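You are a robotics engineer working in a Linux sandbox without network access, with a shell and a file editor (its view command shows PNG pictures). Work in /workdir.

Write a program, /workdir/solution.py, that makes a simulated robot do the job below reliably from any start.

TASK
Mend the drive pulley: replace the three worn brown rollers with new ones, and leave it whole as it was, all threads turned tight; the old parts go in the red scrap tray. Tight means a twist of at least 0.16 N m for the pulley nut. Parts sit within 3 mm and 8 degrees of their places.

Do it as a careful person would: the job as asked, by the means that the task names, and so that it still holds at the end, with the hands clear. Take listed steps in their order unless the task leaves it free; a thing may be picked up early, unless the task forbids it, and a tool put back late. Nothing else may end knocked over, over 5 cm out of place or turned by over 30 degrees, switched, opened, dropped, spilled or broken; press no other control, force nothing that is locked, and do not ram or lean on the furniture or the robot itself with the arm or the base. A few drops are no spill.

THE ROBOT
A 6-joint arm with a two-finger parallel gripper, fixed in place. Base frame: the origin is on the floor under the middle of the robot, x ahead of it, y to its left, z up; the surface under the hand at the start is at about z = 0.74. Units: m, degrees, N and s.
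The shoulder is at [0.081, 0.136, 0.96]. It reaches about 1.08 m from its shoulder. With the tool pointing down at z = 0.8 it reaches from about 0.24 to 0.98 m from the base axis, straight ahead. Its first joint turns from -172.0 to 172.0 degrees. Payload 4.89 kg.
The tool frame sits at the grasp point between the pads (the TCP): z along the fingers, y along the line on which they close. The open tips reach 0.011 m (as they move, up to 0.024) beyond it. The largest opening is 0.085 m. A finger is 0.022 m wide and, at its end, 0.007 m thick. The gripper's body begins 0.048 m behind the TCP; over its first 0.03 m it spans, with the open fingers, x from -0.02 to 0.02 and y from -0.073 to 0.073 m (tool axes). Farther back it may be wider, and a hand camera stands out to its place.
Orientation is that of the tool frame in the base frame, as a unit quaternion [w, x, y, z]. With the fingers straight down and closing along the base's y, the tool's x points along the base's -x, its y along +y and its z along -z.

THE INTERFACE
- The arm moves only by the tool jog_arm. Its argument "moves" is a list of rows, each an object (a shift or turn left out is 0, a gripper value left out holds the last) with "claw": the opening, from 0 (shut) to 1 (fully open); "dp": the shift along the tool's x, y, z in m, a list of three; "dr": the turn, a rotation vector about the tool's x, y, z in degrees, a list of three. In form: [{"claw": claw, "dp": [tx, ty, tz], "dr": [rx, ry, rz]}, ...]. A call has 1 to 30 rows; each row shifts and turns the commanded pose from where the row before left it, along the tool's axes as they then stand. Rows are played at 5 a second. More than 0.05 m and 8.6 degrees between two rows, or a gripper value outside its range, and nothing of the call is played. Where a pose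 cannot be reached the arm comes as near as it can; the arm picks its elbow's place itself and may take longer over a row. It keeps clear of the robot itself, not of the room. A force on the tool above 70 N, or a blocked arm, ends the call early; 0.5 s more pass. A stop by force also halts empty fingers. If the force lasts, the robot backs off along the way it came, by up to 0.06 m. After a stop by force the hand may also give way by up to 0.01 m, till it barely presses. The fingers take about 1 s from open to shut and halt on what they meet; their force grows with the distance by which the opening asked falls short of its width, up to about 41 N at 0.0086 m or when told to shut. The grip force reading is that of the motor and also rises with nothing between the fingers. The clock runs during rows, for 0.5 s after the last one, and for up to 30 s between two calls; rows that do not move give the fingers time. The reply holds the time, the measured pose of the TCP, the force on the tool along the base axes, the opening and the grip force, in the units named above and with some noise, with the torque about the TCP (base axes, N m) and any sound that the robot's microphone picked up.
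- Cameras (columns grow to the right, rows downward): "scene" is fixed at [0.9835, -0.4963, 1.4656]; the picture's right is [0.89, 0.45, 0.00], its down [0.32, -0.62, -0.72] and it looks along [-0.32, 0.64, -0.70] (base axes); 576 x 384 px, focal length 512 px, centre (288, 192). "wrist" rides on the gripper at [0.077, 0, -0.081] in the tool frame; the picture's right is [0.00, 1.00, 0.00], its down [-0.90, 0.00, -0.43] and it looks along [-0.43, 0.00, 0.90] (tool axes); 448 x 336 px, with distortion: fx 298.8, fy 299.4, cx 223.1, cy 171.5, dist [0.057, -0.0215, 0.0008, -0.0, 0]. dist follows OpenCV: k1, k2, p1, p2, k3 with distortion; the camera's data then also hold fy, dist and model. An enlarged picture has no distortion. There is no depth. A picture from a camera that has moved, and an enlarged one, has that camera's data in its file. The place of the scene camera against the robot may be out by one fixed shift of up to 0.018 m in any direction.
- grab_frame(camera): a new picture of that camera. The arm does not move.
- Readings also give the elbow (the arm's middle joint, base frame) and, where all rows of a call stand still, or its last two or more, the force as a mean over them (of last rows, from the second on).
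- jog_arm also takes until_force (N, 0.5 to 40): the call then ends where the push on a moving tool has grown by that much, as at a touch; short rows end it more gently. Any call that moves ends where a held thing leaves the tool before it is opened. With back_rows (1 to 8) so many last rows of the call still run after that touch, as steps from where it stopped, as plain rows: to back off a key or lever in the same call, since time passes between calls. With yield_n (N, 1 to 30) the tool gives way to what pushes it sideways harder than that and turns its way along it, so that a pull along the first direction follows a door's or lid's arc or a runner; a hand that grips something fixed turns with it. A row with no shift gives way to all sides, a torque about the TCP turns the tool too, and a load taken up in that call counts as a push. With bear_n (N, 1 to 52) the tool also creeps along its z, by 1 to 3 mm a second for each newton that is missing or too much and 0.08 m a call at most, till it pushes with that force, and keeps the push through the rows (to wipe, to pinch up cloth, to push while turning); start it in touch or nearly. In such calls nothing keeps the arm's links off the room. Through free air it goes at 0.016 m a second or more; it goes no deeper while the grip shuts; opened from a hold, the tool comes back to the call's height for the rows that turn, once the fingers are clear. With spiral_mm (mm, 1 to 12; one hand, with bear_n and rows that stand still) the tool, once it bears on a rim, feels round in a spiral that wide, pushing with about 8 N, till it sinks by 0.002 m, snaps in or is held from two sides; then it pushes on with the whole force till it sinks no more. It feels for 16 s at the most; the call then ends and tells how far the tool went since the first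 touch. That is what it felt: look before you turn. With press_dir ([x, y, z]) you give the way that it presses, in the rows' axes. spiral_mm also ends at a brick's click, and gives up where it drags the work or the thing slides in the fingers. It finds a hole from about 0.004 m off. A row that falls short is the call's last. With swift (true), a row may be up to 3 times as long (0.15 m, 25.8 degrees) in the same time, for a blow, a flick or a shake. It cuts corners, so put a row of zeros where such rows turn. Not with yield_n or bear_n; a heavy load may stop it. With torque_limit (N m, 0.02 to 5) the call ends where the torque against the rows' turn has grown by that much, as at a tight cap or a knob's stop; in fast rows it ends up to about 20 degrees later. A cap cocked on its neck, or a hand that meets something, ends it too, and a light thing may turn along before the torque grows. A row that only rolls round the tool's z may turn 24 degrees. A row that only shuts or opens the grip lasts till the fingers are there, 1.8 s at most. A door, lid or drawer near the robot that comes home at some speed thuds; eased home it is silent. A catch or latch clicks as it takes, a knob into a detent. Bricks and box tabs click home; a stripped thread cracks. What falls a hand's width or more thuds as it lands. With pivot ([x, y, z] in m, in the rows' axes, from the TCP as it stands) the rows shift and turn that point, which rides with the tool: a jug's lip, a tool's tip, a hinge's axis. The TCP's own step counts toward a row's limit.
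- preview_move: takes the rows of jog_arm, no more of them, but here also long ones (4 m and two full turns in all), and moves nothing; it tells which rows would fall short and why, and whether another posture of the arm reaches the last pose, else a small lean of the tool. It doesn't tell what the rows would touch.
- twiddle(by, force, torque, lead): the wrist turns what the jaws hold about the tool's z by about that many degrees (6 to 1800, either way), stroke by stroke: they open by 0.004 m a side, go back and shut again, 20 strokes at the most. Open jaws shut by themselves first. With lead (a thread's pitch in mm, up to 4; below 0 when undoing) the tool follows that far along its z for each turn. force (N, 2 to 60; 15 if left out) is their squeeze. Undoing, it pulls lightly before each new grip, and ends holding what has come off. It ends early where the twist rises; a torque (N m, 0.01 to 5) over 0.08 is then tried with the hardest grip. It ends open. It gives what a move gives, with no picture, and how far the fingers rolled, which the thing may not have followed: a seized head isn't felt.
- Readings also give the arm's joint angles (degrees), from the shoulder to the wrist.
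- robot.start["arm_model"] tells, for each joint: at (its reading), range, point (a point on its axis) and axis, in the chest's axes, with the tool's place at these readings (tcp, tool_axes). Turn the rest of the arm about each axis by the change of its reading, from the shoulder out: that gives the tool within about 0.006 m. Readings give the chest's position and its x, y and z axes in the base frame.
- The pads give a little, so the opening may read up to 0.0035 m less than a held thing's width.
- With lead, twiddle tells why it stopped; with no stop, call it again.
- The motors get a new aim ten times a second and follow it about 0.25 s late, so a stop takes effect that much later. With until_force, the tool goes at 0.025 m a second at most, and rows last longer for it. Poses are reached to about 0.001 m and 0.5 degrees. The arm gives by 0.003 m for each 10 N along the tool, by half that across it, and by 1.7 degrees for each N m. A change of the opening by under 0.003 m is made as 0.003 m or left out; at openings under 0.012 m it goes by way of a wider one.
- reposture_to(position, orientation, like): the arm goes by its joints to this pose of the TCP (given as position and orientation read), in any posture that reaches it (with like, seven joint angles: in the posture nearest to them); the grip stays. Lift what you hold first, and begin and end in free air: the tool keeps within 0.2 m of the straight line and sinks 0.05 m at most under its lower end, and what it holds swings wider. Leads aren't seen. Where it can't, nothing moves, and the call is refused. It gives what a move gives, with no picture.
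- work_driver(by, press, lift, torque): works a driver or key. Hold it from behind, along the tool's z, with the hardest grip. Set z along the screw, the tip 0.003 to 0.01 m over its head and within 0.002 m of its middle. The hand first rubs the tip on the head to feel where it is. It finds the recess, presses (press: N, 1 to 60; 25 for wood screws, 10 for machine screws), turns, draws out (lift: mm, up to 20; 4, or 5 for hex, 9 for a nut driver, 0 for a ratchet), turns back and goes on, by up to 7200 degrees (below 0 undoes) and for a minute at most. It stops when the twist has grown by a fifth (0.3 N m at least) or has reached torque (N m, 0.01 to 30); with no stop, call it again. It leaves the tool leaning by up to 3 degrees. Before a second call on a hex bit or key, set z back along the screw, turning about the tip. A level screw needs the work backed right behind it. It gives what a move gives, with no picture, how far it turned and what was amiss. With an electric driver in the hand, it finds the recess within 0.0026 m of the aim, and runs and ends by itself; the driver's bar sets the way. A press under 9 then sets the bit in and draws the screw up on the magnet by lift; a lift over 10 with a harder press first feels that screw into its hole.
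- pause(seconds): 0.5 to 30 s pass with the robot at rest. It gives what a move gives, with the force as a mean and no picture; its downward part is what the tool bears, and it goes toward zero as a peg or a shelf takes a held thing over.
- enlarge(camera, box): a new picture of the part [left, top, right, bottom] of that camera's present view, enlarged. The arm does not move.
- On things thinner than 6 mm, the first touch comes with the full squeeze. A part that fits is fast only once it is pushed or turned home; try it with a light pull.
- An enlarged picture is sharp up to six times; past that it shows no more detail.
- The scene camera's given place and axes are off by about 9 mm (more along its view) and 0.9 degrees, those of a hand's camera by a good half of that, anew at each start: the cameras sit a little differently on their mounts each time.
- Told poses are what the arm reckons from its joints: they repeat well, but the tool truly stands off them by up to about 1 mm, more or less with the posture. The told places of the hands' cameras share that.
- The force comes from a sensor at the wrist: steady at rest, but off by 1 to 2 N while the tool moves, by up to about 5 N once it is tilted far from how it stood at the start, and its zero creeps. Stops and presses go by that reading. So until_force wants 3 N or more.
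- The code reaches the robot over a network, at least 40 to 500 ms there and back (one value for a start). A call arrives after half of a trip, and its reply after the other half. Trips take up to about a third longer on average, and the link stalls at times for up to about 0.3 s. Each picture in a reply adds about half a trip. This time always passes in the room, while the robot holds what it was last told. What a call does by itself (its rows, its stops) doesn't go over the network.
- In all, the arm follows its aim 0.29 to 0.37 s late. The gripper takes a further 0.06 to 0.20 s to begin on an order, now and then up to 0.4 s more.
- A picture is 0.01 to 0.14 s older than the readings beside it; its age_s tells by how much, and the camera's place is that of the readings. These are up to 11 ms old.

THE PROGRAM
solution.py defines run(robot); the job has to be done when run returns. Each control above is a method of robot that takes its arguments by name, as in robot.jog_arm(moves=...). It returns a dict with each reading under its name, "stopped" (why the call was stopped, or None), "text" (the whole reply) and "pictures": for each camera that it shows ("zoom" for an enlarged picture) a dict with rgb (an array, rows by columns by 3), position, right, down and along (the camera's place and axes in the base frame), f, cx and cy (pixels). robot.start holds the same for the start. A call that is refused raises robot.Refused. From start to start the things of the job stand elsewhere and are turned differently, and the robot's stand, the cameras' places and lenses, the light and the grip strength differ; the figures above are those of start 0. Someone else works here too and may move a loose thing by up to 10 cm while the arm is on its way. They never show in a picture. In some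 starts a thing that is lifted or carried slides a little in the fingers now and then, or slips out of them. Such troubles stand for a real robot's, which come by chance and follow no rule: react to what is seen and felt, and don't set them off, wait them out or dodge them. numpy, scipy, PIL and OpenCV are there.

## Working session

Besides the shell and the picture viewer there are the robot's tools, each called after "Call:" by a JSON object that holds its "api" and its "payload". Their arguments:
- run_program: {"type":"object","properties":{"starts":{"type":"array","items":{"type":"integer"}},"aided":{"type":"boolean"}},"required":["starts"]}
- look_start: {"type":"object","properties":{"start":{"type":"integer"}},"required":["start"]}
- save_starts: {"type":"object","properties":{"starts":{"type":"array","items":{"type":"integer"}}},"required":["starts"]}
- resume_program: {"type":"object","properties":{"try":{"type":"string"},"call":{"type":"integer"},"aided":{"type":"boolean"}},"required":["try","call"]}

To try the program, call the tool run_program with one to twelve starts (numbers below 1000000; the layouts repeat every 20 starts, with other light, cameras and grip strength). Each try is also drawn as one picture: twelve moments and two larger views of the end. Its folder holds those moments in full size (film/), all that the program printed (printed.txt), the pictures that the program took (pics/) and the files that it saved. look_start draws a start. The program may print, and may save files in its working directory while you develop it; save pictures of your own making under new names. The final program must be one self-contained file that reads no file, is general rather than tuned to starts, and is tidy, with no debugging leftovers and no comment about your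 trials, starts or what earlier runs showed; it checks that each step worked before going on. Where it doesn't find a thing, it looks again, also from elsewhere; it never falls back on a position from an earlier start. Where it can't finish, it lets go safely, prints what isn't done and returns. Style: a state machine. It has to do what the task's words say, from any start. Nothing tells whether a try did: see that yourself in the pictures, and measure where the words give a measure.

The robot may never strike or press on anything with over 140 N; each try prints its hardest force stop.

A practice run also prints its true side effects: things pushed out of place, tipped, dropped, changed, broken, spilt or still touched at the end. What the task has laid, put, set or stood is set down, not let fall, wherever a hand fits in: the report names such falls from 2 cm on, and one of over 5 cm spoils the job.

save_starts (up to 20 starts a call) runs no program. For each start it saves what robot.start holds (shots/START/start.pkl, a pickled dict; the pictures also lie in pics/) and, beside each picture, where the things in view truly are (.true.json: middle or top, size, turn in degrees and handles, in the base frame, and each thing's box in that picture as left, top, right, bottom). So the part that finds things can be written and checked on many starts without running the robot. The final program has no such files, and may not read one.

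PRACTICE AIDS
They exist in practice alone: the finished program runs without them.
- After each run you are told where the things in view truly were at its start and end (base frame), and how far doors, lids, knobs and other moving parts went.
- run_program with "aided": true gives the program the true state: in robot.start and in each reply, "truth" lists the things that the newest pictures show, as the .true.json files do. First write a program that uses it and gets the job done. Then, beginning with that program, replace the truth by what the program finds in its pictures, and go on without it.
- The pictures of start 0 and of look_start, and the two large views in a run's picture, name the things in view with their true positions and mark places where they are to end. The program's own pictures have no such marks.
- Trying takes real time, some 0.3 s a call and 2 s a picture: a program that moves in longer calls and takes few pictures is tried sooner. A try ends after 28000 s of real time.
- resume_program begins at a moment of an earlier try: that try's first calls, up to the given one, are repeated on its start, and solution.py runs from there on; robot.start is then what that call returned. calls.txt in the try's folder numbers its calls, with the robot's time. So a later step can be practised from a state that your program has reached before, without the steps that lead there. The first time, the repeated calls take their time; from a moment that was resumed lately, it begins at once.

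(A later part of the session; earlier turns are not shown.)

View /tmp/a.png

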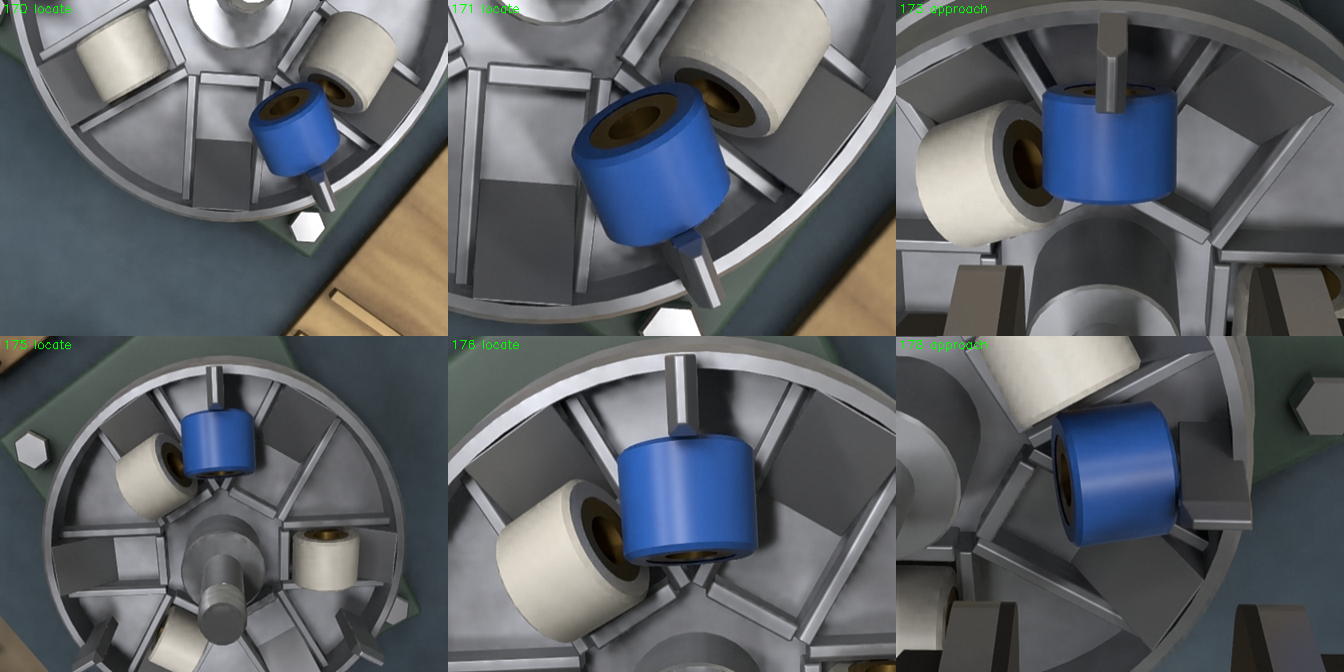

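```bash
cd /workdir; ls; wc -l src/*.py; cat dev/mk.sh; ls runs | tail -30
```

```text
__pycache__
dev
main.py
pics
runs
shots
solution.py
src
src_v012
src_v014
src_v025
start0
  187 src/a_geometry.py
  135 src/b_parts.py
  264 src/c_vision.py
  228 src/d_robot.py
  760 src/e_job.py
 1574 total
#!/bin/bash
# mk.sh [STOP_AT] [VERBOSE]   builds solution.py with the development wrapper; mk.sh final builds it without
cd /workdir; cat src/[a-z]_*.py > main.py
if [ "$1" = final ]; then cp main.py solution.py; else { cat main.py; echo; echo "STOP_AT='$1'; VERBOSE=${2:-0}; DROPS=${3:-0}; SEED=${4:-0}"; cat dev/wrap.py; } > solution.py; fi
python3 -m py_compile solution.py && wc -l main.py
025_start18
025_start38
026_start100
026_start101
026_start102
026_start103
026_start104
026_start105
026_start106
026_start107
026_start108
026_start109
027_start110
027_start111
027_start112
027_start113
027_start114
027_start115
027_start116
027_start117
027_start118
027_start119
028_start20412
028_start31873
028_start47704
028_start58125
028_start66026
028_start71937
028_start83248
028_start99259
```

```bash
cd /workdir; cat src/e_job.py | sed -n 1,420p
```

```text
# ----------------------------------------------------------------------------------------------------------- the job

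HIGH, LOW, TRAVEL = 320.0, 160.0, 136.0     # heights of the TCP over the bench: overview, close view, carrying
ON_A_LEVEL = (6, 6, 0, 0, 0, 10)            # how far a pose may be off: shifts and turns along x, y and z
LYING = (6, 6, 3, 3, 3, 10)
ANYWHERE = (6, 6, 15, 12, 12, 12)
FAINT, SEEN, SURE = 0.4, 0.65, 0.8          # coverage needed of a thing where it is expected, elsewhere, beyond doubt
TRIES = 10                                  # at one step
SETBACKS = 6                                # bumps and failed checks in all


@dataclass(eq=False)
class Part:
    kind: Kind
    pose: Pose = None           # where it was last seen or set down
    seat: Pose = None           # its place on the pulley
    seated: bool = False
    spot: np.ndarray = None     # the place on the mat that is kept for it


@dataclass(eq=False)
class Step:
    part: Part
    goal: str                   # 'mat', 'tray' or 'pulley'
    tries: int = 0
    misses: tuple = ()          # the tool's poses in which it did not get the part, or not set it down

    def __str__(self):
        return f'{self.part.kind.name} to the {self.goal}'


@dataclass
class Hold:
    tool: Pose
    cost: float = 0.0
    width: float = 0.0          # of the part between the fingers
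    opening: float = 0.0
    aside: float = None         # if the part cannot be fitted from this hold: the tilt at which it is set down anew


def sits(pose, seat):
    return length(pose.p - seat.p) < 3 and length(np.cross(pose.z, seat.z)) < math.sin(math.radians(7))


def holds_on(kind, pose):
    """The ways to take a part: as it is fitted, or so as to bring it nearer or to topple it the right way up."""
    def hold(y, z, tilt, width, depth):
        tool = Pose.from_axes(pose.p, y, z).turned(y * tilt)
        return tool.moved(-tool.z * (tip_reach(width) - depth))

    if kind.rolls:
        axes = [(y, unit(y * y[2] - Z)) for y in (pose.z, -pose.z)]
    else:
        z = pose.z if kind.two_way and pose.z[2] < 0 else -pose.z
        z = -Z if angle_between(z, -Z) < 6 else z
        axes = [(unit(np.cross(z, pose.R @ bearing(spin))), z) for spin in np.arange(90, 450, kind.period or 30)]
    for y, z in axes if misfit(kind, pose.z) < (40 if kind.radius < 20 else 65) else ():
        for tilt in 0, 15, -15, 28, -28:
            tool = hold(y, z, tilt, kind.width, kind.depth - (0 if kind.rolls else abs(tilt) / 7))
            yield Hold(tool, 15 * abs(tilt), kind.width, kind.opening, None if kind.rolls else tilt or None)
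    if kind.radius < 20:
        across = unit(np.cross(Z, pose.z))
        for y in (across, -across) if abs(pose.z[2]) < 0.9 else map(bearing, range(0, 360, 30)):
            for tilt, aside in (0, 0), (25, 25), (-25, -25), (-25, 45), (0, 48), (45, -25):
                after = misfit(kind, turn(y * (aside - tilt)) @ pose.z)
                if after < topple_angle(kind) - 8 or 90 < after < misfit(kind, pose.z) - 65:
                    tool = hold(y, -Z, tilt, 2 * kind.radius, 1.5)
                    yield Hold(tool, 300 + 2 * abs(tilt) + 3 * after, 2 * kind.radius, 2 * kind.radius + 9, aside)


class Job:
    """The state machine: each state is a method that does one thing, checks it, and returns the next state."""

    def __init__(self, robot):
        self.robot = robot
        self.arm = Arm(robot)
        self.eyes = Eyes(robot, self.arm)
        self.bench = BENCH
        self.pulley = None
        self.mat = None
        self.overviews = []
        self.nut, self.spacer, self.plate, self.tray = (Part(kind) for kind in (NUT, SPACER, PLATE, TRAY))
        self.parts = [self.nut, self.spacer, self.plate, self.tray]
        self.rollers, self.scrapped = [], []    # those that belong in the pulley, and those that are in the tray
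        self.steps = [Step(part, 'mat') for part in (self.nut, self.spacer, self.plate)]
        self.stages = [('open the pulley', self.inspect), ('change the rollers', self.check_rollers),
                       ('close the pulley and tighten its nut', self.check_all)]    # each ends with a check
        self.setbacks = 0
        self.threaded = True                    # the nut is on its thread
        self.first_shot = None                  # the shot in which the present part was found
        self.hold = None                        # how it is taken
        self.held = None                        # its pose in the tool's frame
        self.aim = None                         # the tool's pose for setting it down
        self.idle_push = 0.0                    # the force reading with nothing touched

    def run(self):
        state = self.find_pulley
        while state:
            try:
                state = state()
            except Slipped:
                state = self.after_slip
            except Bumped:
                state = self.after_bump
            except (Stuck, self.robot.Refused) as reason:
                state = self.when_stuck(reason)

    @property
    def step(self):
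        return self.steps[0]

    @property
    def part(self):
        return self.steps[0].part

    def count_try(self):
        self.step.tries += 1
        if self.step.tries > TRIES:
            raise Stuck(f'too many tries at bringing the {self.step}')

    def count_setback(self, what):
        self.setbacks += 1
        if self.setbacks > SETBACKS:
            raise Stuck(what)

    # ------------------------------------------------------------------------------------------------- what is where

    def look(self, target, height, half, roll=None, slant=8.0):
        """Go to that height over the target and take a shot of it."""
        roll = np.clip(roll_of(self.arm.pose), -100, 100) if roll is None else roll
        view = self.eyes.viewpoint(target, self.bench + height, roll, slant)
        self.arm.travel(view, self.bench + TRAVEL, opening=FULL_OPENING, settle=True)
        return self.eyes.wrist(target, half)

    def surroundings(self, part):
        """The solids of all known things but this one."""
        others = [other.kind.shape.at(other.pose) for other in self.parts if other is not part and other.pose]
        return join([HOUSING.at(self.pulley), *others]).plain()

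    def pockets(self):
        """The poses of rollers in the six pockets."""
        return [Pose.from_axes(self.pulley.p + POCKET_RADIUS * out + POCKET_HEIGHT * Z, Z, np.cross(Z, out))
                for out in map(bearing, self.pulley.yaw + np.arange(0, 360, 60))]

    def in_pocket(self, pose):
        return any(sits(pose, pocket) for pocket in self.pockets())

    def over_pulley(self, place, margin=0.0):
        return length(level(place - self.pulley.p)) < RIM_RADIUS + margin

    def in_tray(self, place):
        return np.all(np.abs(self.tray.pose.inverse().apply(place)) < (60, 50, 25))

    def taken(self, place, part):
        """Whether another small part is known to be at that place."""
        others = [other for other in self.parts
                  if other is not part and other.pose and max(other.kind.radius, part.kind.radius) < 20]
        return any(length((other.pose.p - place) * (1, 1, other.kind is not part.kind)) < 11 for other in others)

    def free_spot(self, part):
        others = [other for other in self.parts if other is not part]
        filled = [(other.pose.p, 1.4 * other.kind.radius) for other in others if other.pose]
        filled += [(other.spot, 1.4 * other.kind.radius) for other in others if other.spot is not None]
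        for place in self.mat.free_places(part.kind.radius + 8, filled):
            if within_reach(tool_pose(place + Z * 60, 0)):
                return place
        raise Stuck(f'there is no room on the mat for the {part.kind.name}')

    def hints(self, part, shots, centre, half):
        """Places where the shots show something like the part, the likeliest first."""
        kind, found = part.kind, []
        for shot in shots:
            found += spots(shot, kind, np.append(centre[:2], self.bench + kind.half + 4), half, 8)
            if part is not self.tray and self.over_pulley(centre, half):
                floor = PLATE.seat - 4.7 if self.plate.seated else POCKET_HEIGHT if kind.radius < 20 else RIM_TOP + 10
                found += spots(shot, kind, self.pulley.p + Z * (floor + kind.half + 4), RIM_RADIUS + kind.radius, 8)
        places = []
        for _, place in sorted(found, key=lambda spot: -spot[0]):
            new = all(length(place - other) > 1.5 * kind.radius for other in places)
            on_top, within = place[2] > self.bench + 30, self.over_pulley(place)
            if new and on_top == within and not self.taken(place, part) and self.mat.near(place):
                places.append(place)
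        return places

    def sightings(self, part):
        """Places to look at for the part, each with the height to look from: where it was, then wherever it seems."""
        centre = part.pose.p if part.pose else self.pulley.p
        if part.pose:
            yield centre, TRAVEL if part.kind.radius < 20 else LOW + 36
        else:
            yield from ((place, HIGH) for place in self.hints(part, self.overviews, centre, 360)[:2])
        for roll, half in (0, 140), (0, 400), (120, 400), (-120, 400):
            shot = self.look(centre, HIGH, half, roll, 20)
            yield from ((place, HIGH) for place in self.hints(part, [shot], centre, half)[:3])
        yield from ((place, HIGH) for place in self.hints(part, [self.eyes.scene()], self.pulley.p, 500)[:3])

    def candidates(self, part, shot, place):
        """Coverage, pose and shot for each thing near that place that may be the part."""
        kind, hiders = part.kind, self.surroundings(part)
        if part.pose and length(part.pose.p - place) < 1:
            yield *match_turned(shot, kind, part.pose, 5, ON_A_LEVEL, hiders), shot
        for spot in self.hints(part, [shot], place, kind.radius + 30)[:2]:
            close = self.eyes.wrist(spot, 1.4 * kind.radius + 10)
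            for pocket in self.pockets() if kind.rolls else ():
                if length(level(pocket.p - spot)) < 10:
                    yield *match(close, kind.shape, [pocket], 2, ON_A_LEVEL, hiders), close
            floor, span = spot[2] - kind.half - 4, 4 + kind.radius / 4
            for turns, spread in (resting_turns(kind), LYING), (leaning_turns(kind), ANYWHERE):
                poses = [Pose(close.on_level(close.project(spot), floor + rest_height(kind, R)), R) for R in turns]
                coverage, pose = match(close, kind.shape, poses, span, spread, hiders)
                if coverage > FAINT:
                    yield *match_turned(close, kind, pose, 2, spread, hiders), close

    def recognise(self, part, shot, place):
        """If the part shows near that place, note its pose and return the shot that shows it best."""
        best = SEEN, None, None
        for coverage, pose, close in self.candidates(part, shot, place):
            if coverage > best[0] and close.colour_share(part.kind, pose) > TINGE and not self.taken(pose.p, part):
                best = coverage + 0.1, pose, close
                if coverage > SURE:
                    break
        if best[1]:
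            self.note(part, best[1])
        return best[2]

    def find(self, part):
        """Look for the part until it is seen, note its pose, and return the shot."""
        for place, height in self.sightings(part):
            shot = self.recognise(part, self.look(place, height, part.kind.radius + 35), place)
            if shot:
                return shot
        raise Stuck(f'the {part.kind.name} is nowhere to be seen')

    def look_into_tray(self):
        """Find the tray and the scrapped rollers in it, and return those that do not show there."""
        shot = self.find(self.tray)
        places = [place for _, place in spots(shot, WORN, self.tray.pose.p + Z * TRAY_FLOOR, 60, len(self.scrapped))]
        return [roller for roller in self.scrapped
                if not any(self.recognise(roller, shot, place) for place in [roller.pose.p, *places])]

    def note(self, part, pose):
        """Take the pose as the part's, turned as nearly like its last one as its symmetry allows."""
        period = part.kind.period
        if part.pose and period:
            options = [Pose(pose.p, pose.R @ turn(Z * spin)) for spin in np.arange(0, 360, period)]
            pose = min(options, key=lambda option: angle_between(option.x, part.pose.x))
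        if part is self.tray:
            for roller in self.scrapped:
                roller.pose = pose * part.pose.inverse() * roller.pose
        part.pose = pose

    def feel_top(self):
        """Touch the top of the nut, and tell how much higher it is than expected."""
        touch = tool_pose(self.pulley.p + Z * (NUT.seat + NUT.half + tip_reach(0)), 0)
        self.arm.travel(touch.moved(Z * 22), self.bench + TRAVEL, opening=0)
        left = self.arm.feel(touch, 10, force=3.0)
        self.arm.move(touch.moved(Z * 25))
        if left is None:
            raise Stuck('the pulley nut is not where the pictures show it')
        return left

    # ------------------------------------------------------------------------------------------------------ the stages

    def find_pulley(self):
        middle = np.append(SHOULDER[:2], self.bench + PLATE.seat)
        guesses = [place for _, place in spots(self.eyes.scene(), PULLEY, middle, 950, 3)]
        for guess in guesses + [middle + 650 * bearing(angle) for angle in (0, -30, 30, -60, 60, -90, 90)]:
            shot = self.look(guess, HIGH, 300, 0, 20)
            for _, place in spots(shot, PULLEY, guess, 300, 2):
                coverage, pose = match_afar(self.look(place, HIGH, 80, 0, 20), PULLEY, Pose(place), 25, LYING)
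                if coverage > SEEN - 0.1:
                    self.pulley = Pose.upright(np.append(pose.p[:2], self.bench), pose.yaw)
                    return self.survey
        raise Stuck('the drive pulley is nowhere to be seen')

    def calibrate(self, close):
        """Correct the poses of the pulley and the wrist camera together; tell how well the close shots then agree."""
        shots, plate = close + self.overviews, self.pulley.raised_to(self.bench + PLATE.seat)
        starts = [match_afar(shot, PULLEY, plate, 25, LYING)[1] for shot in shots]
        plate, fix = fit(shots, PULLEY.shape, plate, (20, 20, 0, 0, 0, 5, 6, 6, 10, 1, 1, 1), starts=starts)
        self.pulley = plate.moved(-Z * PLATE.seat)
        self.eyes.fix *= fix
        for shot in shots:
            shot.camera *= fix
        return min(shot.coverage(PULLEY.shape, plate) for shot in close)

    def survey(self):
        """See the pulley from three sides, feel its height, and so learn where it and the wrist camera truly are."""
        plate, close, self.overviews = self.pulley.moved(Z * PLATE.seat), [], []
        for roll, heights in (120, (HIGH, LOW)), (-120, (LOW, HIGH)), (0, (HIGH, LOW)):
            for height in heights:
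                shot = self.look(plate.p, height, 300 if height == HIGH else 68, roll, 15 if height == HIGH else 24)
                (self.overviews if height == HIGH else close).append(shot)
        self.calibrate(close)
        self.bench += self.feel_top()
        if self.calibrate(close) < SURE and self.calibrate(close) < FAINT:
            self.count_setback('the views of the pulley do not agree')
            self.eyes.fix = Pose()
            return self.find_pulley
        self.mat = Mat(self.overviews, self.pulley.p)
        for part in self.plate, self.spacer, self.nut:
            part.pose = part.seat = self.pulley.moved(Z * part.kind.seat)
            part.seated, part.spot = True, self.free_spot(part)
        self.nut.pose = match_turned(close[-1], NUT, self.nut.seat, 1, ON_A_LEVEL)[1]
        return self.next_step

    def look_inside(self, roll):
        return self.look(self.pulley.p + Z * POCKET_HEIGHT, LOW, 68, roll, 10)

    def inspect(self):
        """Look into the open pulley, find the worn rollers and the tray, and plan the exchange."""
        pockets, hiders = self.pockets(), HOUSING.at(self.pulley).plain()
        for roll in None, 60, -60:
            shot = self.look_inside(roll)
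            shares = [shot.colour_share(WORN, pocket, hiders) for pocket in pockets]
            order = np.argsort(shares)[::-1]
            if shares[order[2]] > 2 * shares[order[3]] + 0.1:
                break
        else:
            raise Stuck('the worn rollers cannot be told from the others')
        self.find(self.tray)
        worn, sound = ([Part(kind, pockets[i], pockets[i], True) for i in sorted(numbers)]
                       for kind, numbers in ((WORN, order[:3]), (SOUND, order[3:])))
        new = [Part(NEW, seat=roller.seat) for roller in worn]
        self.parts += worn + sound + new
        self.rollers = sound + new
        self.steps = [Step(roller, 'tray') for roller in worn] + [Step(roller, 'pulley') for roller in new]
        return self.stage_done

    def check_rollers(self):
        """See that all six rollers lie in their pockets, and plan the closing."""
        astray = self.rollers
        for roll in None, 60, -60:
            shot = self.look_inside(roll)
            fits = [match_known(shot, one.kind, one.seat, 3, ON_A_LEVEL, self.surroundings(one)) for one in astray]
            astray = [one for one, (coverage, pose) in zip(astray, fits)
                      if coverage < FAINT or not sits(pose, one.seat)]
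            if not astray:
                self.steps = [Step(part, 'pulley') for part in (self.plate, self.spacer, self.nut)]
                return self.stage_done
        self.count_setback('a roller does not stay in its pocket')
        for roller in astray:
            roller.seated = False
            self.steps.append(Step(roller, 'pulley'))
        return self.next_step

    def check_all(self):
        """Feel that the nut stands as low as it did at first, and see that the worn rollers are still in the tray."""
        if self.feel_top() > 1.5:
            self.steps = [Step(self.nut, 'mat'), Step(self.nut, 'pulley')]
        else:
            for roller in self.look_into_tray():
                self.find(roller)
            self.steps = [Step(roller, 'tray') for roller in self.scrapped if not self.in_tray(roller.pose.p)]
            self.scrapped = [roller for roller in self.scrapped if self.in_tray(roller.pose.p)]
        if not self.steps:
            return self.finish
        self.count_setback('the work does not pass its check')
        return self.next_step

    def next_step(self):
        return self.locate if self.steps else self.stages[0][1]

    def stage_done(self):
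        self.stages.pop(0)
        return self.next_step

    def step_done(self):
        self.steps.pop(0)
        return self.next_step

    # --------------------------------------------------------------------------------------------------- taking a part

    def roomiest(self, holds, opening, roll=0.0):
        """Of the holds that the arm can get to, the cheapest, counting also roll and lack of room for the hand."""
        around, best, lowest = self.surroundings(self.part), None, math.inf

        def room(hold, tool):
            points = tool.apply(hand_points(hold.opening or opening))
            return min(around.distance(points), points[:, 2].min() - self.bench, 3.0)

        holds = [hold for hold in holds if abs(roll_of(hold.tool)) < ROLL_LIMIT and within_reach(hold.tool)]
        costs = [hold.cost + abs(roll_of(hold.tool) - roll) for hold in holds]
        for cost, hold in sorted(zip(costs, holds), key=lambda pair: pair[0]):
            if cost < lowest:
                cost += 60 * (3.0 - room(hold, hold.tool))
                if cost < lowest and room(hold, self.hover(hold.tool)) > 1:
                    best, lowest = hold, cost
        if not best:
            raise Stuck(f'the hand has no room to bring the {self.step}')
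        return best

    def hover(self, tool):
        """The tool's pose drawn back along its axis, to where the fingers are clear of the part and of the shaft."""
        back = 30.0
        if self.over_pulley(tool.p):
            back = max(back, min(70.0, self.bench + SHAFT_TOP + 26 - tool.p[2]))
        return tool.moved(-tool.z * back)

    def best_hold(self, roll=None):
        """The hold to use on the present part; the threaded nut is taken so as to leave the wrist a long stroke."""
        part, pose = self.part, self.part.pose
        if part.seated and part.kind.rolls:     # the fingers pass between the guide fin and the next rollers
            inwards = (1.2, 2.0, 0.4)[len(self.step.misses) % 3]
            pose = pose.moved(inwards * unit(level(self.pulley.p - pose.p)))
        holds = [hold for hold in holds_on(part.kind, pose) if not (part.seated and hold.cost)]
        for hold in holds:
            hold.cost += sum(100 for miss in self.step.misses if length(miss.p - hold.tool.p) < 4
                             and abs(miss.y @ hold.tool.y) > 0.95)
        if roll is None and part is self.nut and self.threaded:
            roll = ROLL_LIMIT if self.step.goal == 'mat' else -ROLL_LIMIT
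        return self.roomiest(holds, 0, roll or 0.0)

    def line_up(self, tool, opening=None):
        """Get onto the line along which the tool goes to that pose."""
        here = self.arm.pose
        over = tool.moved(-tool.z * np.clip((tool.p - here.p) @ tool.z, 20, 70))
        wider = opening and abs(opening - self.arm.width) > 2.5
        if wider or length(over.p - here.p) > 4 or length(turn_vector(over.R.T @ here.R)) > 4:
```

```bash
cd /workdir; cat src/e_job.py | sed -n 420,760p
```

```text
        if wider or length(over.p - here.p) > 4 or length(turn_vector(over.R.T @ here.R)) > 4:
            self.arm.travel(over, self.bench + TRAVEL, opening=opening if wider else None)

    def locate(self):
        self.count_try()
        part = self.part
        if not part.seated:
            self.first_shot = self.find(part)
            if self.arm.pose.p[2] > self.bench + HIGH - 10:     # seen from afar only
                self.first_shot = self.find(part)
            part.seated = part.kind.rolls and self.in_pocket(part.pose)
        return self.approach

    def approach(self):
        """Hover over the part and take a second look, which gives its height and shows that it is still there."""
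        part, kind = self.part, self.part.kind
        hold = self.best_hold()
        self.arm.travel(self.hover(hold.tool), self.bench + TRAVEL, opening=hold.opening, settle=True)
        shot, hiders = self.eyes.wrist(part.pose.p, kind.radius + 14), self.surroundings(part)
        if part.seated:
            coverage, pose = match_known(shot, kind, part.pose, 3, ON_A_LEVEL, hiders)
            if part is self.nut:
                pose = Pose(part.pose.p, pose.R)
            there = coverage > FAINT and (not kind.rolls or self.in_pocket(pose))
        else:
            own = match(shot, kind.shape, [part.pose], 10, LYING, hiders)[1]
            shots = [self.first_shot, shot]
            pose = fit(shots, kind.shape, part.pose, ANYWHERE, hiders, starts=[part.pose, own])[0]
            there = all(match(view, kind.shape, [pose], 1, (1, 1, 0, 0, 0, 0), hiders)[0] > SEEN for view in shots)
        if not there:
            part.seated = part is self.nut and self.threaded
            return self.locate
        self.note(part, pose)
        self.hold = self.best_hold(roll_of(hold.tool))
        return self.grasp

    def close_on_part(self):
        """Shut the fingers, and tell whether they have the part as planned."""
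        kind, width = self.part.kind, self.hold.width
        self.idle_push = self.arm.push
        self.arm.shut()
        under, over = (1.5, 1.5) if width == kind.width else (6, 3)
        if not width - under < self.arm.width < width + over:
            self.arm.open(max(self.hold.opening, self.arm.width + 5))
            return False
        self.arm.grip = self.arm.width
        held = self.arm.pose.inverse() * self.part.pose
        axis = Y * np.sign(held.z[1]) if kind.rolls and width == kind.width else held.z * (1, 0, 1)
        self.held = held.moved(-Y * held.p[1]).turned(swing(held.z, axis))
        return True

    def grasp(self):
        part, tool = self.part, self.hold.tool
        self.line_up(tool, self.hold.opening)
        left = self.arm.feel(tool, 0) or 0.0
        deep = left < (2.5 if part.seated else 3.5)
        shallow = not deep and not part.seated and self.step.misses and left < rest_height(part.kind, part.pose.R)
        if (deep or shallow) and self.close_on_part():
            if part is self.nut and self.threaded:
                return self.unscrew if self.step.goal == 'mat' else self.screw_on
            return self.set_aside if shallow and self.hold.aside is None else self.carry
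        self.step.misses += (tool,)
        if part.kind.rolls and len(self.step.misses) > 1:
            part.seated = False
        self.arm.move(self.hover(tool))
        return self.locate

    # ------------------------------------------------------------------------------------------------- setting it down

    @property
    def goal(self):
        """Where the held part goes next."""
        return self.step.goal if self.hold.aside is None or self.step.goal == 'tray' else 'aside'

    def holds_at_seat(self):
        """The ways to bring the held part into its seat: one for each turn that its symmetry allows."""
        kind, seat = self.part.kind, self.part.seat
        for spin in np.arange(0, 360, 180 if kind.rolls else kind.period or 30):
            if kind.period:
                tool = Pose(seat.p, seat.R @ turn(Z * spin) @ self.held.R.T)
            else:
                tool = Pose.from_axes(seat.p, turn(Z * spin) @ (seat.z if kind.rolls else Y), -Z)
            axis = tool.R @ self.held.z
            tool = tool.turned(swing(axis, seat.z * np.sign(axis @ seat.z)))
            yield Hold(tool.moved(-tool.R @ self.held.p), 150 if kind is PLATE and spin else 0)

    def holds_over(self, floor, tilts):
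        """The ways to set the held part on that place."""
        for yaw in range(0, 360, 30):
            for tilt in tilts:
                R = Pose.from_axes(floor, bearing(yaw), -Z).R @ turn(Y * tilt)
                middle = floor + Z * rest_height(self.part.kind, R @ self.held.R)
                yield Hold(Pose(middle - R @ self.held.p, R), 10 * abs(tilt))

    def place_in_tray(self):
        """The nearest place on the tray's floor that is clear of what lies there and of what the hand has met."""
        self.look_into_tray()
        filled = [roller.pose.p for roller in self.scrapped] + [miss.p for miss in self.step.misses]

        def merit(place):
            return min([30] + [length(level(place - other)) for other in filled]) - length(place - SHOULDER) / 100

        places = [self.tray.pose.apply(np.array([x, y, 0.0])) for x in (-32, 0, 32) for y in (-18, 18)]
        return np.append(max(places, key=merit)[:2], self.bench + TRAY_FLOOR)

    def carry(self):
        """Lift the part clear and bring it over its goal."""
        part, here = self.part, self.arm.pose
        part.seated = False
        if here.p[2] < self.bench + TRAVEL - 3:
            self.arm.move(drawn_in(here.raised_to(self.bench + TRAVEL + 2)))
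        if self.goal == 'pulley':
            holds = self.holds_at_seat()
        elif self.goal == 'tray':
            holds = self.holds_over(self.place_in_tray(), range(-30, 31, 10))
        else:
            part.spot = self.free_spot(part) if part.spot is None else part.spot
            holds = self.holds_over(part.spot, [self.hold.aside or 0])
        roll = -ROLL_LIMIT if part is self.nut and self.goal == 'pulley' else 0.0
        self.aim = self.roomiest(holds, self.arm.width + 5, roll).tool
        over = self.aim.moved(-self.aim.z * 28)
        if self.goal == 'pulley' and not part.kind.rolls:
            over = self.aim.moved(Z * (SHAFT_TOP + 8 + part.kind.half - part.kind.seat))
        self.arm.travel(over, self.bench + TRAVEL, settle=True)
        return self.align if self.goal == 'pulley' else self.set_down

    def set_aside(self):
        """Have the held part set on the mat, to be taken anew."""
        self.hold.aside = 0.0
        return self.carry

    def align(self):
        """See how the part sits in the fingers, where it may have slid, and line it up with its seat."""
        kind, tool = self.part.kind, self.arm.pose
        expected, hiders = tool * self.held, self.surroundings(self.part)
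        shot = self.eyes.wrist(expected.p, kind.radius + 12)
        coverage, pose = match(shot, kind.shape, [expected], 1, (0.7, 0.4, 0.3, 0.3, 0.5, 2), hiders, tool.R)
        for slide in () if kind.rolls else (0, 3, 6):
            other = match_turned(shot, kind, expected.moved(tool.z * slide), 6, (4, 0.5, 3, 1, 10, 5), hiders, tool.R)
            if other[0] > coverage + 0.04:
                coverage, pose = other
        if coverage > FAINT:
            self.held = tool.inverse() * pose
        if misfit(kind, pose.z) > 8 or coverage < SEEN - 0.1 and not kind.rolls:
            return self.set_aside
        self.aim = min((hold.tool for hold in self.holds_at_seat()), key=lambda aim: angle_between(aim.x, self.aim.x))
        return self.start_nut if kind is NUT else self.fit_in

    def feel_for_seat(self, aim, beyond, slack, force):
        """Lower the held part straight down, shifting it a little where it lands early; tell whether it got there."""
        for x, y in (0, 0), (0, 1), (0, -1), (1, 0), (-1, 0), (2, 0), (-2, 0):
            self.idle_push = self.arm.push
            left = self.arm.feel(aim.moved(0.9 * level(x * aim.x + y * aim.y)), beyond, force, -Z)
            if left is not None and left < slack:
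                return True
            self.arm.move(self.arm.pose.moved(Z * 6))
        return False

    def fit_in(self):
        kind = self.part.kind
        if self.feel_for_seat(self.aim, 7, 4.0 if kind.rolls else 2.2, 4.5 if kind.rolls else 7.0):
            return self.release
        return self.set_aside

    def set_down(self):
        part = self.part
        left = self.arm.feel(self.aim, 8, 4.5)
        if left is not None and left < 8:
            return self.release
        self.count_try()
        if self.goal == 'tray':
            self.step.misses += (self.aim,)
        else:
            self.mat.block(part.spot, part.kind.radius + 10)
            part.spot = None
        return self.carry

    def release(self):
        """Let go, draw back, and see that the part lies where it should."""
        part, kind, goal = self.part, self.part.kind, self.goal
        part.pose = self.arm.pose * self.held
        self.arm.open(self.arm.width + (4.5 if goal == 'pulley' and kind.rolls else 9))
        self.arm.move(self.hover(self.arm.pose), settle=True)
        if goal == 'aside':
            return self.locate
        shot = self.eyes.wrist(part.pose.p, kind.radius + 14)
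        expected = part.pose.raised_to((self.aim * self.held).p[2])
        coverage, pose = match_known(shot, kind, expected, 6, (4, 4, 0, 2, 2, 6), self.surroundings(part))
        if coverage > FAINT:
            self.note(part, pose)
        if goal == 'pulley':
            part.seated = coverage > FAINT and sits(pose, part.seat)
            return self.step_done if part.seated else self.locate
        if goal == 'tray':
            if shot.colour_share(TRAY, part.pose) < 0.4:
                return self.locate
            self.scrapped.append(part)
        return self.step_done

    # --------------------------------------------------------------------------------------------------------- the nut

    def stroke(self, roll, step, axis=Z, **options):
        """Turn the held nut along its thread up to that roll, and follow its pose; tell whether it got there."""
        before = roll_of(self.arm.pose)
        whole = self.arm.play(screw_rows(roll - before, step, axis), **options)
        turned = roll_of(self.arm.pose) - before
        self.nut.pose = self.nut.pose.turned(-Z * turned).moved(-Z * PITCH * turned / 360)
        return whole

    def on_thread(self):
        """Pull lightly at the held nut, and tell whether the thread holds it."""
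        height = self.arm.pose.p[2]
        for pulls in range(1, 7):
            self.arm.play([{'dp': [0.0, 0.0, -0.002]}] + still(1))
            if self.arm.pose.p[2] > height + 2.5:
                break
            if self.arm.push < self.idle_push - 3.0:
                self.arm.play([{'dp': [0.0, 0.0, 0.002 * min(pulls, 2)]}])
                return True
        return False

    def leave_nut(self):
        self.arm.open(NUT.opening)
        self.arm.move(self.hover(self.arm.pose))

    def regrip(self):
        """Open, turn the hand back, and take the nut anew; tell whether it is held by its flats."""
        self.arm.open(NUT.opening)
        self.hold = self.best_hold()
        self.arm.move(self.hold.tool)
        if self.close_on_part():
            return True
        self.arm.move(self.hover(self.hold.tool))
        return False

    def unscrew(self):
        self.stroke(-ROLL_LIMIT, 23)
        self.threaded = self.on_thread()
        if not self.threaded:
            return self.carry
        if self.nut.pose.p[2] > self.bench + SHAFT_TOP + 2 * NUT.half:
            raise Stuck('the pulley nut does not come off')
        return self.unscrew if self.regrip() else self.locate

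    def start_nut(self):
        """Rest the nut on the end of the thread and turn it till the thread holds it."""
        aim = self.aim.moved(Z * THREAD_LENGTH)
        for _ in range(3):
            if not self.feel_for_seat(aim, 4, 2.0, 4.0):
                break
            self.nut.pose = Pose(self.nut.seat.p + Z * THREAD_LENGTH, (self.arm.pose * self.held).R)
            self.arm.play([{'dp': [0.0, 0.0, 0.001]}])
            self.stroke(ROLL_LIMIT, 8, -self.held.z, pivot=(self.held.p / 1000).tolist(), torque_limit=0.15)
            self.threaded = self.nut.seated = self.on_thread()
            if self.threaded:
                self.nut.pose = Pose.upright(self.nut.pose.p, self.nut.pose.yaw)
                return self.screw_on if self.regrip() else self.locate
            self.arm.move(self.arm.pose.moved(Z * 8), aim.moved(Z * 12))
        return self.set_aside

    def screw_on(self):
        gap = self.nut.pose.p[2] - self.nut.seat.p[2]
        if gap < -4:
            raise Stuck('the pulley nut turns without getting tight')
        if self.stroke(ROLL_LIMIT, 23 if gap > 2.2 else 8, torque_limit=0.1 if gap < 3 else 0.15):
            return self.screw_on if self.regrip() else self.locate
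        if self.nut.pose.p[2] - self.nut.seat.p[2] < 3:
            return self.tighten
        self.count_setback('the pulley nut binds on its thread')
        self.steps.insert(0, Step(self.nut, 'mat'))
        return self.unscrew if self.regrip() else self.locate

    def tighten(self):
        """Turn on in small steps till the twist is well over the least that counts as tight."""
        if roll_of(self.arm.pose) > ROLL_LIMIT - 60 and not self.regrip():
            return self.locate
        last = 0.0
        for _ in range(18):
            self.stroke(roll_of(self.arm.pose) + 3, 4)
            slipping = self.arm.width > self.arm.grip + 1.0
            if min(last, self.arm.twist) > (1.3 * TIGHT if slipping else TIGHTEN_TO):
                self.leave_nut()
                return self.step_done
            last = self.arm.twist
        return self.screw_on if self.regrip() else self.locate

    # -------------------------------------------------------------------------------------------- troubles and endings

    def after_slip(self):
        """Guess where the lost part has fallen: back into its seat, or to the bench below the hand."""
        part = self.part
        pose = self.arm.pose * self.held
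        if part is self.nut and self.threaded:
            self.leave_nut()
            return self.locate
        part.seated = False
        if length(level(pose.p - part.seat.p)) < 8:
            part.pose = Pose(part.seat.p + Z * (THREAD_LENGTH if part is self.nut else 0), pose.R)
        else:
            part.pose = pose.raised_to(self.bench + rest_height(part.kind, pose.R))
        return self.locate

    def after_bump(self):
        self.count_setback('the hand keeps meeting something on its way')
        self.arm.move(drawn_in(self.arm.pose.raised_to(max(self.arm.pose.p[2] + 20, self.bench + TRAVEL))))
        if self.arm.grip:
            return self.carry
        return self.next_step if self.mat else self.find_pulley

    def when_stuck(self, reason):
        """A worn roller that has fallen into the tray may stay there if it cannot be taken again."""
        if self.steps and self.step.goal == 'tray' and not self.arm.grip and self.in_tray(self.part.pose.p):
            self.scrapped.append(self.part)
            return self.step_done
        return self.give_up(reason)

    def clear_hand(self):
        here = self.arm.pose
        self.arm.move(drawn_in(here.raised_to(max(here.p[2], self.bench + LOW + 60))))

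    def finish(self):
        self.clear_hand()
        print('Done: the worn rollers are in the tray, the new ones are in, and the pulley nut is tight.')

    def give_up(self, reason):
        """Say what is not done, set down what the hand holds, and take the hand away."""
        print(f'Not finished: {reason}.')
        print('Stages not done:', '; '.join(name for name, _ in self.stages))
        print('Steps left of the first of them:', '; '.join(map(str, self.steps)) or 'its check')
        with suppress(Slipped, Bumped, Stuck, self.robot.Refused):
            if self.arm.grip and not (self.part is self.nut and self.threaded):
                self.step.goal = 'mat'
                self.carry()
                self.arm.feel(self.aim, 10, 4.5)
            if self.arm.grip:
                self.arm.open(self.arm.width + 9)
            self.clear_hand()


def run(robot):
    Job(robot).run()
```

```bash
cd /workdir; cat src/a_geometry.py src/b_parts.py
```

```text
"""Renew the three worn rollers of a drive pulley.

The job is a list of steps, each of which takes one part to one goal.  A state machine works them off: it finds the
part in the wrist camera's pictures by fitting the part's edges, takes it, sets it down by touch and checks the result.
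Lengths are in mm and angles in degrees; only Arm and Eyes speak the robot's own units.
"""
import math
from contextlib import suppress
from dataclasses import dataclass

import cv2
import numpy as np
from scipy.spatial.transform import Rotation

X, Y, Z = np.eye(3)


# ---------------------------------------------------------------------------------------------------------- geometry

def length(vector):
    return float(np.linalg.norm(vector))


def unit(vector):
    return vector / (length(vector) + 1e-12)


def level(vector):
    return vector * (1.0, 1.0, 0.0)


def wrap(angle, period=360.0):
    return (angle + period / 2) % period - period / 2


def turn(vector):
    return Rotation.from_rotvec(vector, degrees=True).as_matrix()


def turn_vector(matrix):
    return Rotation.from_matrix(matrix).as_rotvec(degrees=True)


def angle_between(a, b):
    return math.degrees(math.atan2(length(np.cross(a, b)), a @ b))


def swing(a, b):
    """Rotation vector of the shortest turn from direction a to direction b."""
    return unit(np.cross(a, b)) * angle_between(a, b)


def bearing(angle):
    return turn(Z * angle) @ X


class Pose:
    """A place p and an orientation R, whose columns are the axes x, y and z."""

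    def __init__(self, p=(0.0, 0.0, 0.0), R=np.eye(3)):
        self.p, self.R = np.array(p, float), R
        self.x, self.y, self.z = R.T

    @classmethod
    def upright(cls, p, yaw=0.0):
        return cls(p, turn(Z * yaw))

    @classmethod
    def from_axes(cls, p, y, z):
        return cls(p, np.column_stack([np.cross(y, z), y, z]))

    @property
    def yaw(self):
        return math.degrees(math.atan2(self.x[1], self.x[0]))

    def __mul__(self, other):
        return Pose(self.apply(other.p), self.R @ other.R)

    def inverse(self):
        return Pose(-self.p @ self.R, self.R.T)

    def apply(self, points):
        return points @ self.R.T + self.p

    def moved(self, shift):
        return Pose(self.p + shift, self.R)

    def raised_to(self, height):
        return self.moved(Z * (height - self.p[2]))

    def turned(self, vector, pivot=None):
        pivot, R = self.p if pivot is None else pivot, turn(vector)
        return Pose(pivot + R @ (self.p - pivot), R @ self.R)


class Shape:
    """Edges to look for in pictures, and convex solids that hide edges and stand in the hand's way."""

    def __init__(self, points=(), tangents=(), barrels=(), solids=()):
        self.points, self.tangents = np.reshape(points, (-1, 3)), np.reshape(tangents, (-1, 3))
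        self.barrels, self.solids = list(barrels), list(solids)

    def __add__(self, other):
        return Shape(np.vstack([self.points, other.points]), np.vstack([self.tangents, other.tangents]),
                     self.barrels + other.barrels, self.solids + other.solids)

    def at(self, pose):
        return Shape(pose.apply(self.points), self.tangents @ pose.R.T,
                     [(pose.apply(a), pose.apply(b), radius) for a, b, radius in self.barrels],
                     [(normals @ pose.R.T, offsets + normals @ pose.R.T @ pose.p) for normals, offsets in self.solids])

    def around(self, count, first=0.0):
        return join(self.at(Pose.upright((0, 0, 0), first + 360 * i / count)) for i in range(count))

    def plain(self):
        """The solids alone, without edges."""
        return Shape(solids=self.solids)

    def hides(self, points, eye):
        hidden = np.zeros(len(points), bool)
        for normals, offsets in self.solids:
            slope = (eye - points) @ normals.T + 1e-9
            crossing = (offsets - 0.15 - points @ normals.T) / slope
            hidden |= np.where(slope < 0, crossing, 0).max(1) < np.where(slope > 0, crossing, 1).min(1)
        return hidden

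    def outline(self, eye):
        """Points and tangents of the edges and silhouettes that show from eye."""
        drawing = Shape(self.points, self.tangents)
        for a, b, radius in self.barrels:
            axis = unit(b - a)
            out = eye - a - axis * ((eye - a) @ axis)
            if length(out) > 2 * radius:
                cosine = radius / length(out)
                across = math.sqrt(1 - cosine ** 2) * np.cross(axis, unit(out))
                for side in (-1, 1):
                    offset = radius * (cosine * unit(out) + side * across)
                    drawing += line(a + offset, b + offset)
        seen = ~self.hides(drawing.points, eye)
        return drawing.points[seen], drawing.tangents[seen]

    def distance(self, points):
        """A lower bound of the gap between the points and the solids; below zero they overlap."""
        return min((points @ normals.T - offsets).max(1).min() for normals, offsets in self.solids)


def join(shapes):
    return sum(shapes, Shape())


def line(a, b):
    a, b = np.array(a, float), np.array(b, float)
    count = int(np.clip(length(b - a) / 1.8, 1, 16))
    return Shape(a + np.outer((np.arange(count) + 0.5) / count, b - a), np.tile(unit(b - a), (count, 1)))


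def path(corners, height):
    return join(line((*a, height), (*b, height)) for a, b in zip(corners, corners[1:]))


def polygon(count, radius, first=0.0):
    return [radius * bearing(first + 360 * i / count)[:2] for i in range(count)]


def ring(radius, height):
    spokes = np.array([(*corner, 0) for corner in polygon(int(np.clip(3 * radius, 12, 72)), 1.0)])
    return Shape(radius * spokes + height * Z, np.cross(Z, spokes))


def prism(corners, bottom, top):
    """A solid on a convex polygon whose corners run anticlockwise."""
    corners = np.array([(*corner, 0.0) for corner in corners])
    normals = np.array([unit(np.cross(side, Z)) for side in np.roll(corners, -1, 0) - corners])
    return Shape(solids=[(np.vstack([normals, Z, -Z]), np.append((normals * corners).sum(1), (top, -bottom)))])


def block(x, y, z):
    return prism([(x[0], y[0]), (x[1], y[0]), (x[1], y[1]), (x[0], y[1])], *z)


def cylinder(radius, bottom, top):
    return prism(polygon(24, radius), bottom, top) + Shape(barrels=[(bottom * Z, top * Z, radius)])


def disc(radius, bottom, top):
    return cylinder(radius, bottom, top) + ring(radius, bottom) + ring(radius, top)


# --------------------------------------------------------------------------------------------------------- the things

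BENCH = 740.0           # rough height of the bench; the true one is felt
PITCH = 1.25            # of the pulley nut's right-hand thread
THREAD_LENGTH = 7.6     # from where the nut rests on the thread's end to its seat
TIGHT = 0.16            # N m
TIGHTEN_TO = 0.28       # N m
SHAFT_TOP = 94.2        # this and the following heights count from the bench
RIM_TOP = 50.2
RIM_RADIUS = 54.6
POCKET_RADIUS = 31.0
POCKET_HEIGHT = 46.0
TRAY_FLOOR = 4.0


@dataclass
class Kind:
    """What a sort of part looks like and how it is held.  Its frame has z along its axis and lies in its middle."""
    name: str
    shape: Shape
    colour: tuple           # ranges of its warmth and greenness
    radius: float
    half: float             # half of its length along the axis
    period: float = 0.0     # turn about the axis after which it looks the same; 0 if it is round
    width: float = 0.0      # between the fingers
    opening: float = 0.0    # of the fingers on their way to it
    depth: float = 0.0      # by which the fingertips reach past its middle
    seat: float = 0.0       # height of its middle on the pulley
    two_way: bool = False   # its two ends are alike
    rolls: bool = False     # it is fitted with its axis level, and held by its ends


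def nut_shape():
    corners = polygon(6, 11.0, 30)
    ribs = join(line((*corner, -4.5), (*corner, 6.0)) for corner in corners)
    hexagon = prism(corners, -6.5, 6.5) + path(corners + corners[:1], 6.5) + ribs
    return hexagon + cylinder(12.0, -6.5, -5.0).plain() + ring(11.9, -5.8) + ring(6.27, 6.5) + ring(6.27, -6.5)


def plate_shape():
    fork = [(39.6, -6.2), (52, -6.2), (52, -2.75), (43.2, -2.75), (43.2, 2.75), (52, 2.75), (52, 6.2), (39.6, 6.2)]
    guide = block((39.6, 52), (-6.2, 6.2), (-7.2, -0.4)) + path(fork + fork[:1], -0.4)
    hub = cylinder(13.6, -4.7, 7.2) + ring(13.6, 7.2) + ring(6.4, 7.2)
    return cylinder(51.6, -7.2, -4.7).plain() + ring(51.6, -4.7) + hub + guide.around(3, 30)


def roller_shape():
    ends = join(ring(9.6, end) + ring(6.8, end) + ring(3.6, end) for end in (-7.4, 7.4))
    return cylinder(10.0, -7.4, 7.4) + ends


def tray_shape():
    half = join(line((-50, y, 13.7), (50, y, 13.7)) for y in (52.5, 55))
    half += join(line((x, -40, 13.7), (x, 40, 13.7)) for x in (62.5, 65))
    half += block((-65, 65), (52.5, 55), (-14, 13.7)) + block((62.5, 65), (-55, 55), (-14, 13.7))
    return half.around(2) + block((-65, 65), (-55, 55), (-14, -10))


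def housing_shape():
    """The open pulley, in a frame on the bench whose x axis runs through a pocket."""
    rim = ring(RIM_RADIUS, RIM_TOP) + ring(52.2, RIM_TOP) + block((52, 54.2), (-7.1, 7.1), (0, RIM_TOP)).around(24)
    fin = block((44.6, 54), (-2, 2), (0, 66))
    shaft = cylinder(12.1, 0, 56).plain() + ring(12.1, 56) + cylinder(5, 0, SHAFT_TOP).plain() + ring(5, SHAFT_TOP)
    return cylinder(54, 0, 43).plain() + cylinder(6, 0, 91.5).plain() + rim + fin.around(3, 30) + shaft


GREY = ((-0.05, 0.45), (-0.12, 0.15))
NUT = Kind('pulley nut', nut_shape(), GREY, 12.0, 6.5, period=60, width=18.8, opening=32, depth=2.8, seat=89.5)
SPACER = Kind('spacer ring', disc(10.9, -6, 6) + ring(6.4, -6) + ring(6.4, 6), GREY, 11.0, 6.0,
              width=21.3, opening=34, depth=3.5, seat=77.0, two_way=True)
PLATE = Kind('ramp plate', plate_shape(), ((0.45, 1.2), (0.36, 0.9)), 52.0, 7.2,
             period=120, width=26.8, opening=37, depth=2.0, seat=63.7)
WORN = Kind('worn roller', roller_shape(), ((0.4, 1.1), (-0.4, -0.07)), 10.0, 7.5,
            width=15.2, opening=18, depth=1.5, two_way=True, rolls=True)
NEW = Kind('new roller', roller_shape(), ((-2.0, -0.5), (-0.35, 0.2)), 10.0, 7.5,
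           width=15.2, opening=24, depth=1.5, two_way=True, rolls=True)
SOUND = Kind('white roller', roller_shape(), GREY, 10.0, 7.5,
             width=15.2, opening=18, depth=1.5, two_way=True, rolls=True)
TRAY = Kind('scrap tray', tray_shape(), ((0.6, 2.0), (-2.0, -0.55)), 60.0, 14.0, period=180)
HOUSING = housing_shape()


def whole_pulley():
    """The closed pulley, in the ramp plate's frame, with those edges of the nut that do not depend on its turn."""
    stack = SPACER.shape.at(Pose(Z * SPACER.seat)) + (disc(12, -6.5, -5).plain() + ring(11.9, -5.8) + ring(6.27, 6.5)
                                                     + cylinder(10.2, -6.5, 6.5).plain()).at(Pose(Z * NUT.seat))
    rim = ring(RIM_RADIUS, RIM_TOP) + ring(52.2, RIM_TOP) + cylinder(RIM_RADIUS, 0, RIM_TOP).plain()
    return PLATE.shape + (stack + rim).at(Pose(-Z * PLATE.seat))


PULLEY = Kind('drive pulley', whole_pulley(), PLATE.colour, PLATE.radius, PLATE.half, period=120)


def spins(kind):
    """Turns about its own axis, finely enough spaced for a fit to begin from."""
    step = 15 if kind.radius < 20 else 2.5
    return [turn(Z * spin) for spin in np.arange(-kind.period / 2, kind.period / 2 + 1, step)]


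def tilted(tilts, step, limit=360):
    return [turn(Z * yaw) @ turn(Y * tilt) for tilt in tilts for yaw in range(0, limit, step)]


def resting_turns(kind):
    """The orientations in which a thing of that kind may lie on a level surface."""
    if kind.radius > 20:
        return spins(kind)
    if kind.two_way:
        return spins(kind) + tilted([90], 15, 180)
    return spins(kind) + [turn(X * 180) @ R for R in spins(kind)] + tilted([100], 15)


def leaning_turns(kind):
    """The orientations in which it may lean against something."""
    return spins(kind) + tilted([15, 30, 45, 60] if kind.radius > 20 else [25, 50, 70], 30)


def misfit(kind, axis):
    """The angle by which a part with its axis in that direction is off the way it is fitted."""
    angle = angle_between(axis, Z)
    return abs(angle - 90) if kind.rolls else min(angle, 180 - angle) if kind.two_way else angle


def topple_angle(kind):
    """The misfit up to which a part that is let go falls back to the way it is fitted."""
    angle = math.degrees(math.atan2(kind.radius, kind.half))
    return 90 - angle if kind.rolls else angle


def rest_height(kind, R):
    """How far the middle of a thing so turned lies above its lowest point."""
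    upright = abs(R[2, 2])
    return kind.half * upright + kind.radius * math.sqrt(max(0.0, 1 - upright ** 2))
```

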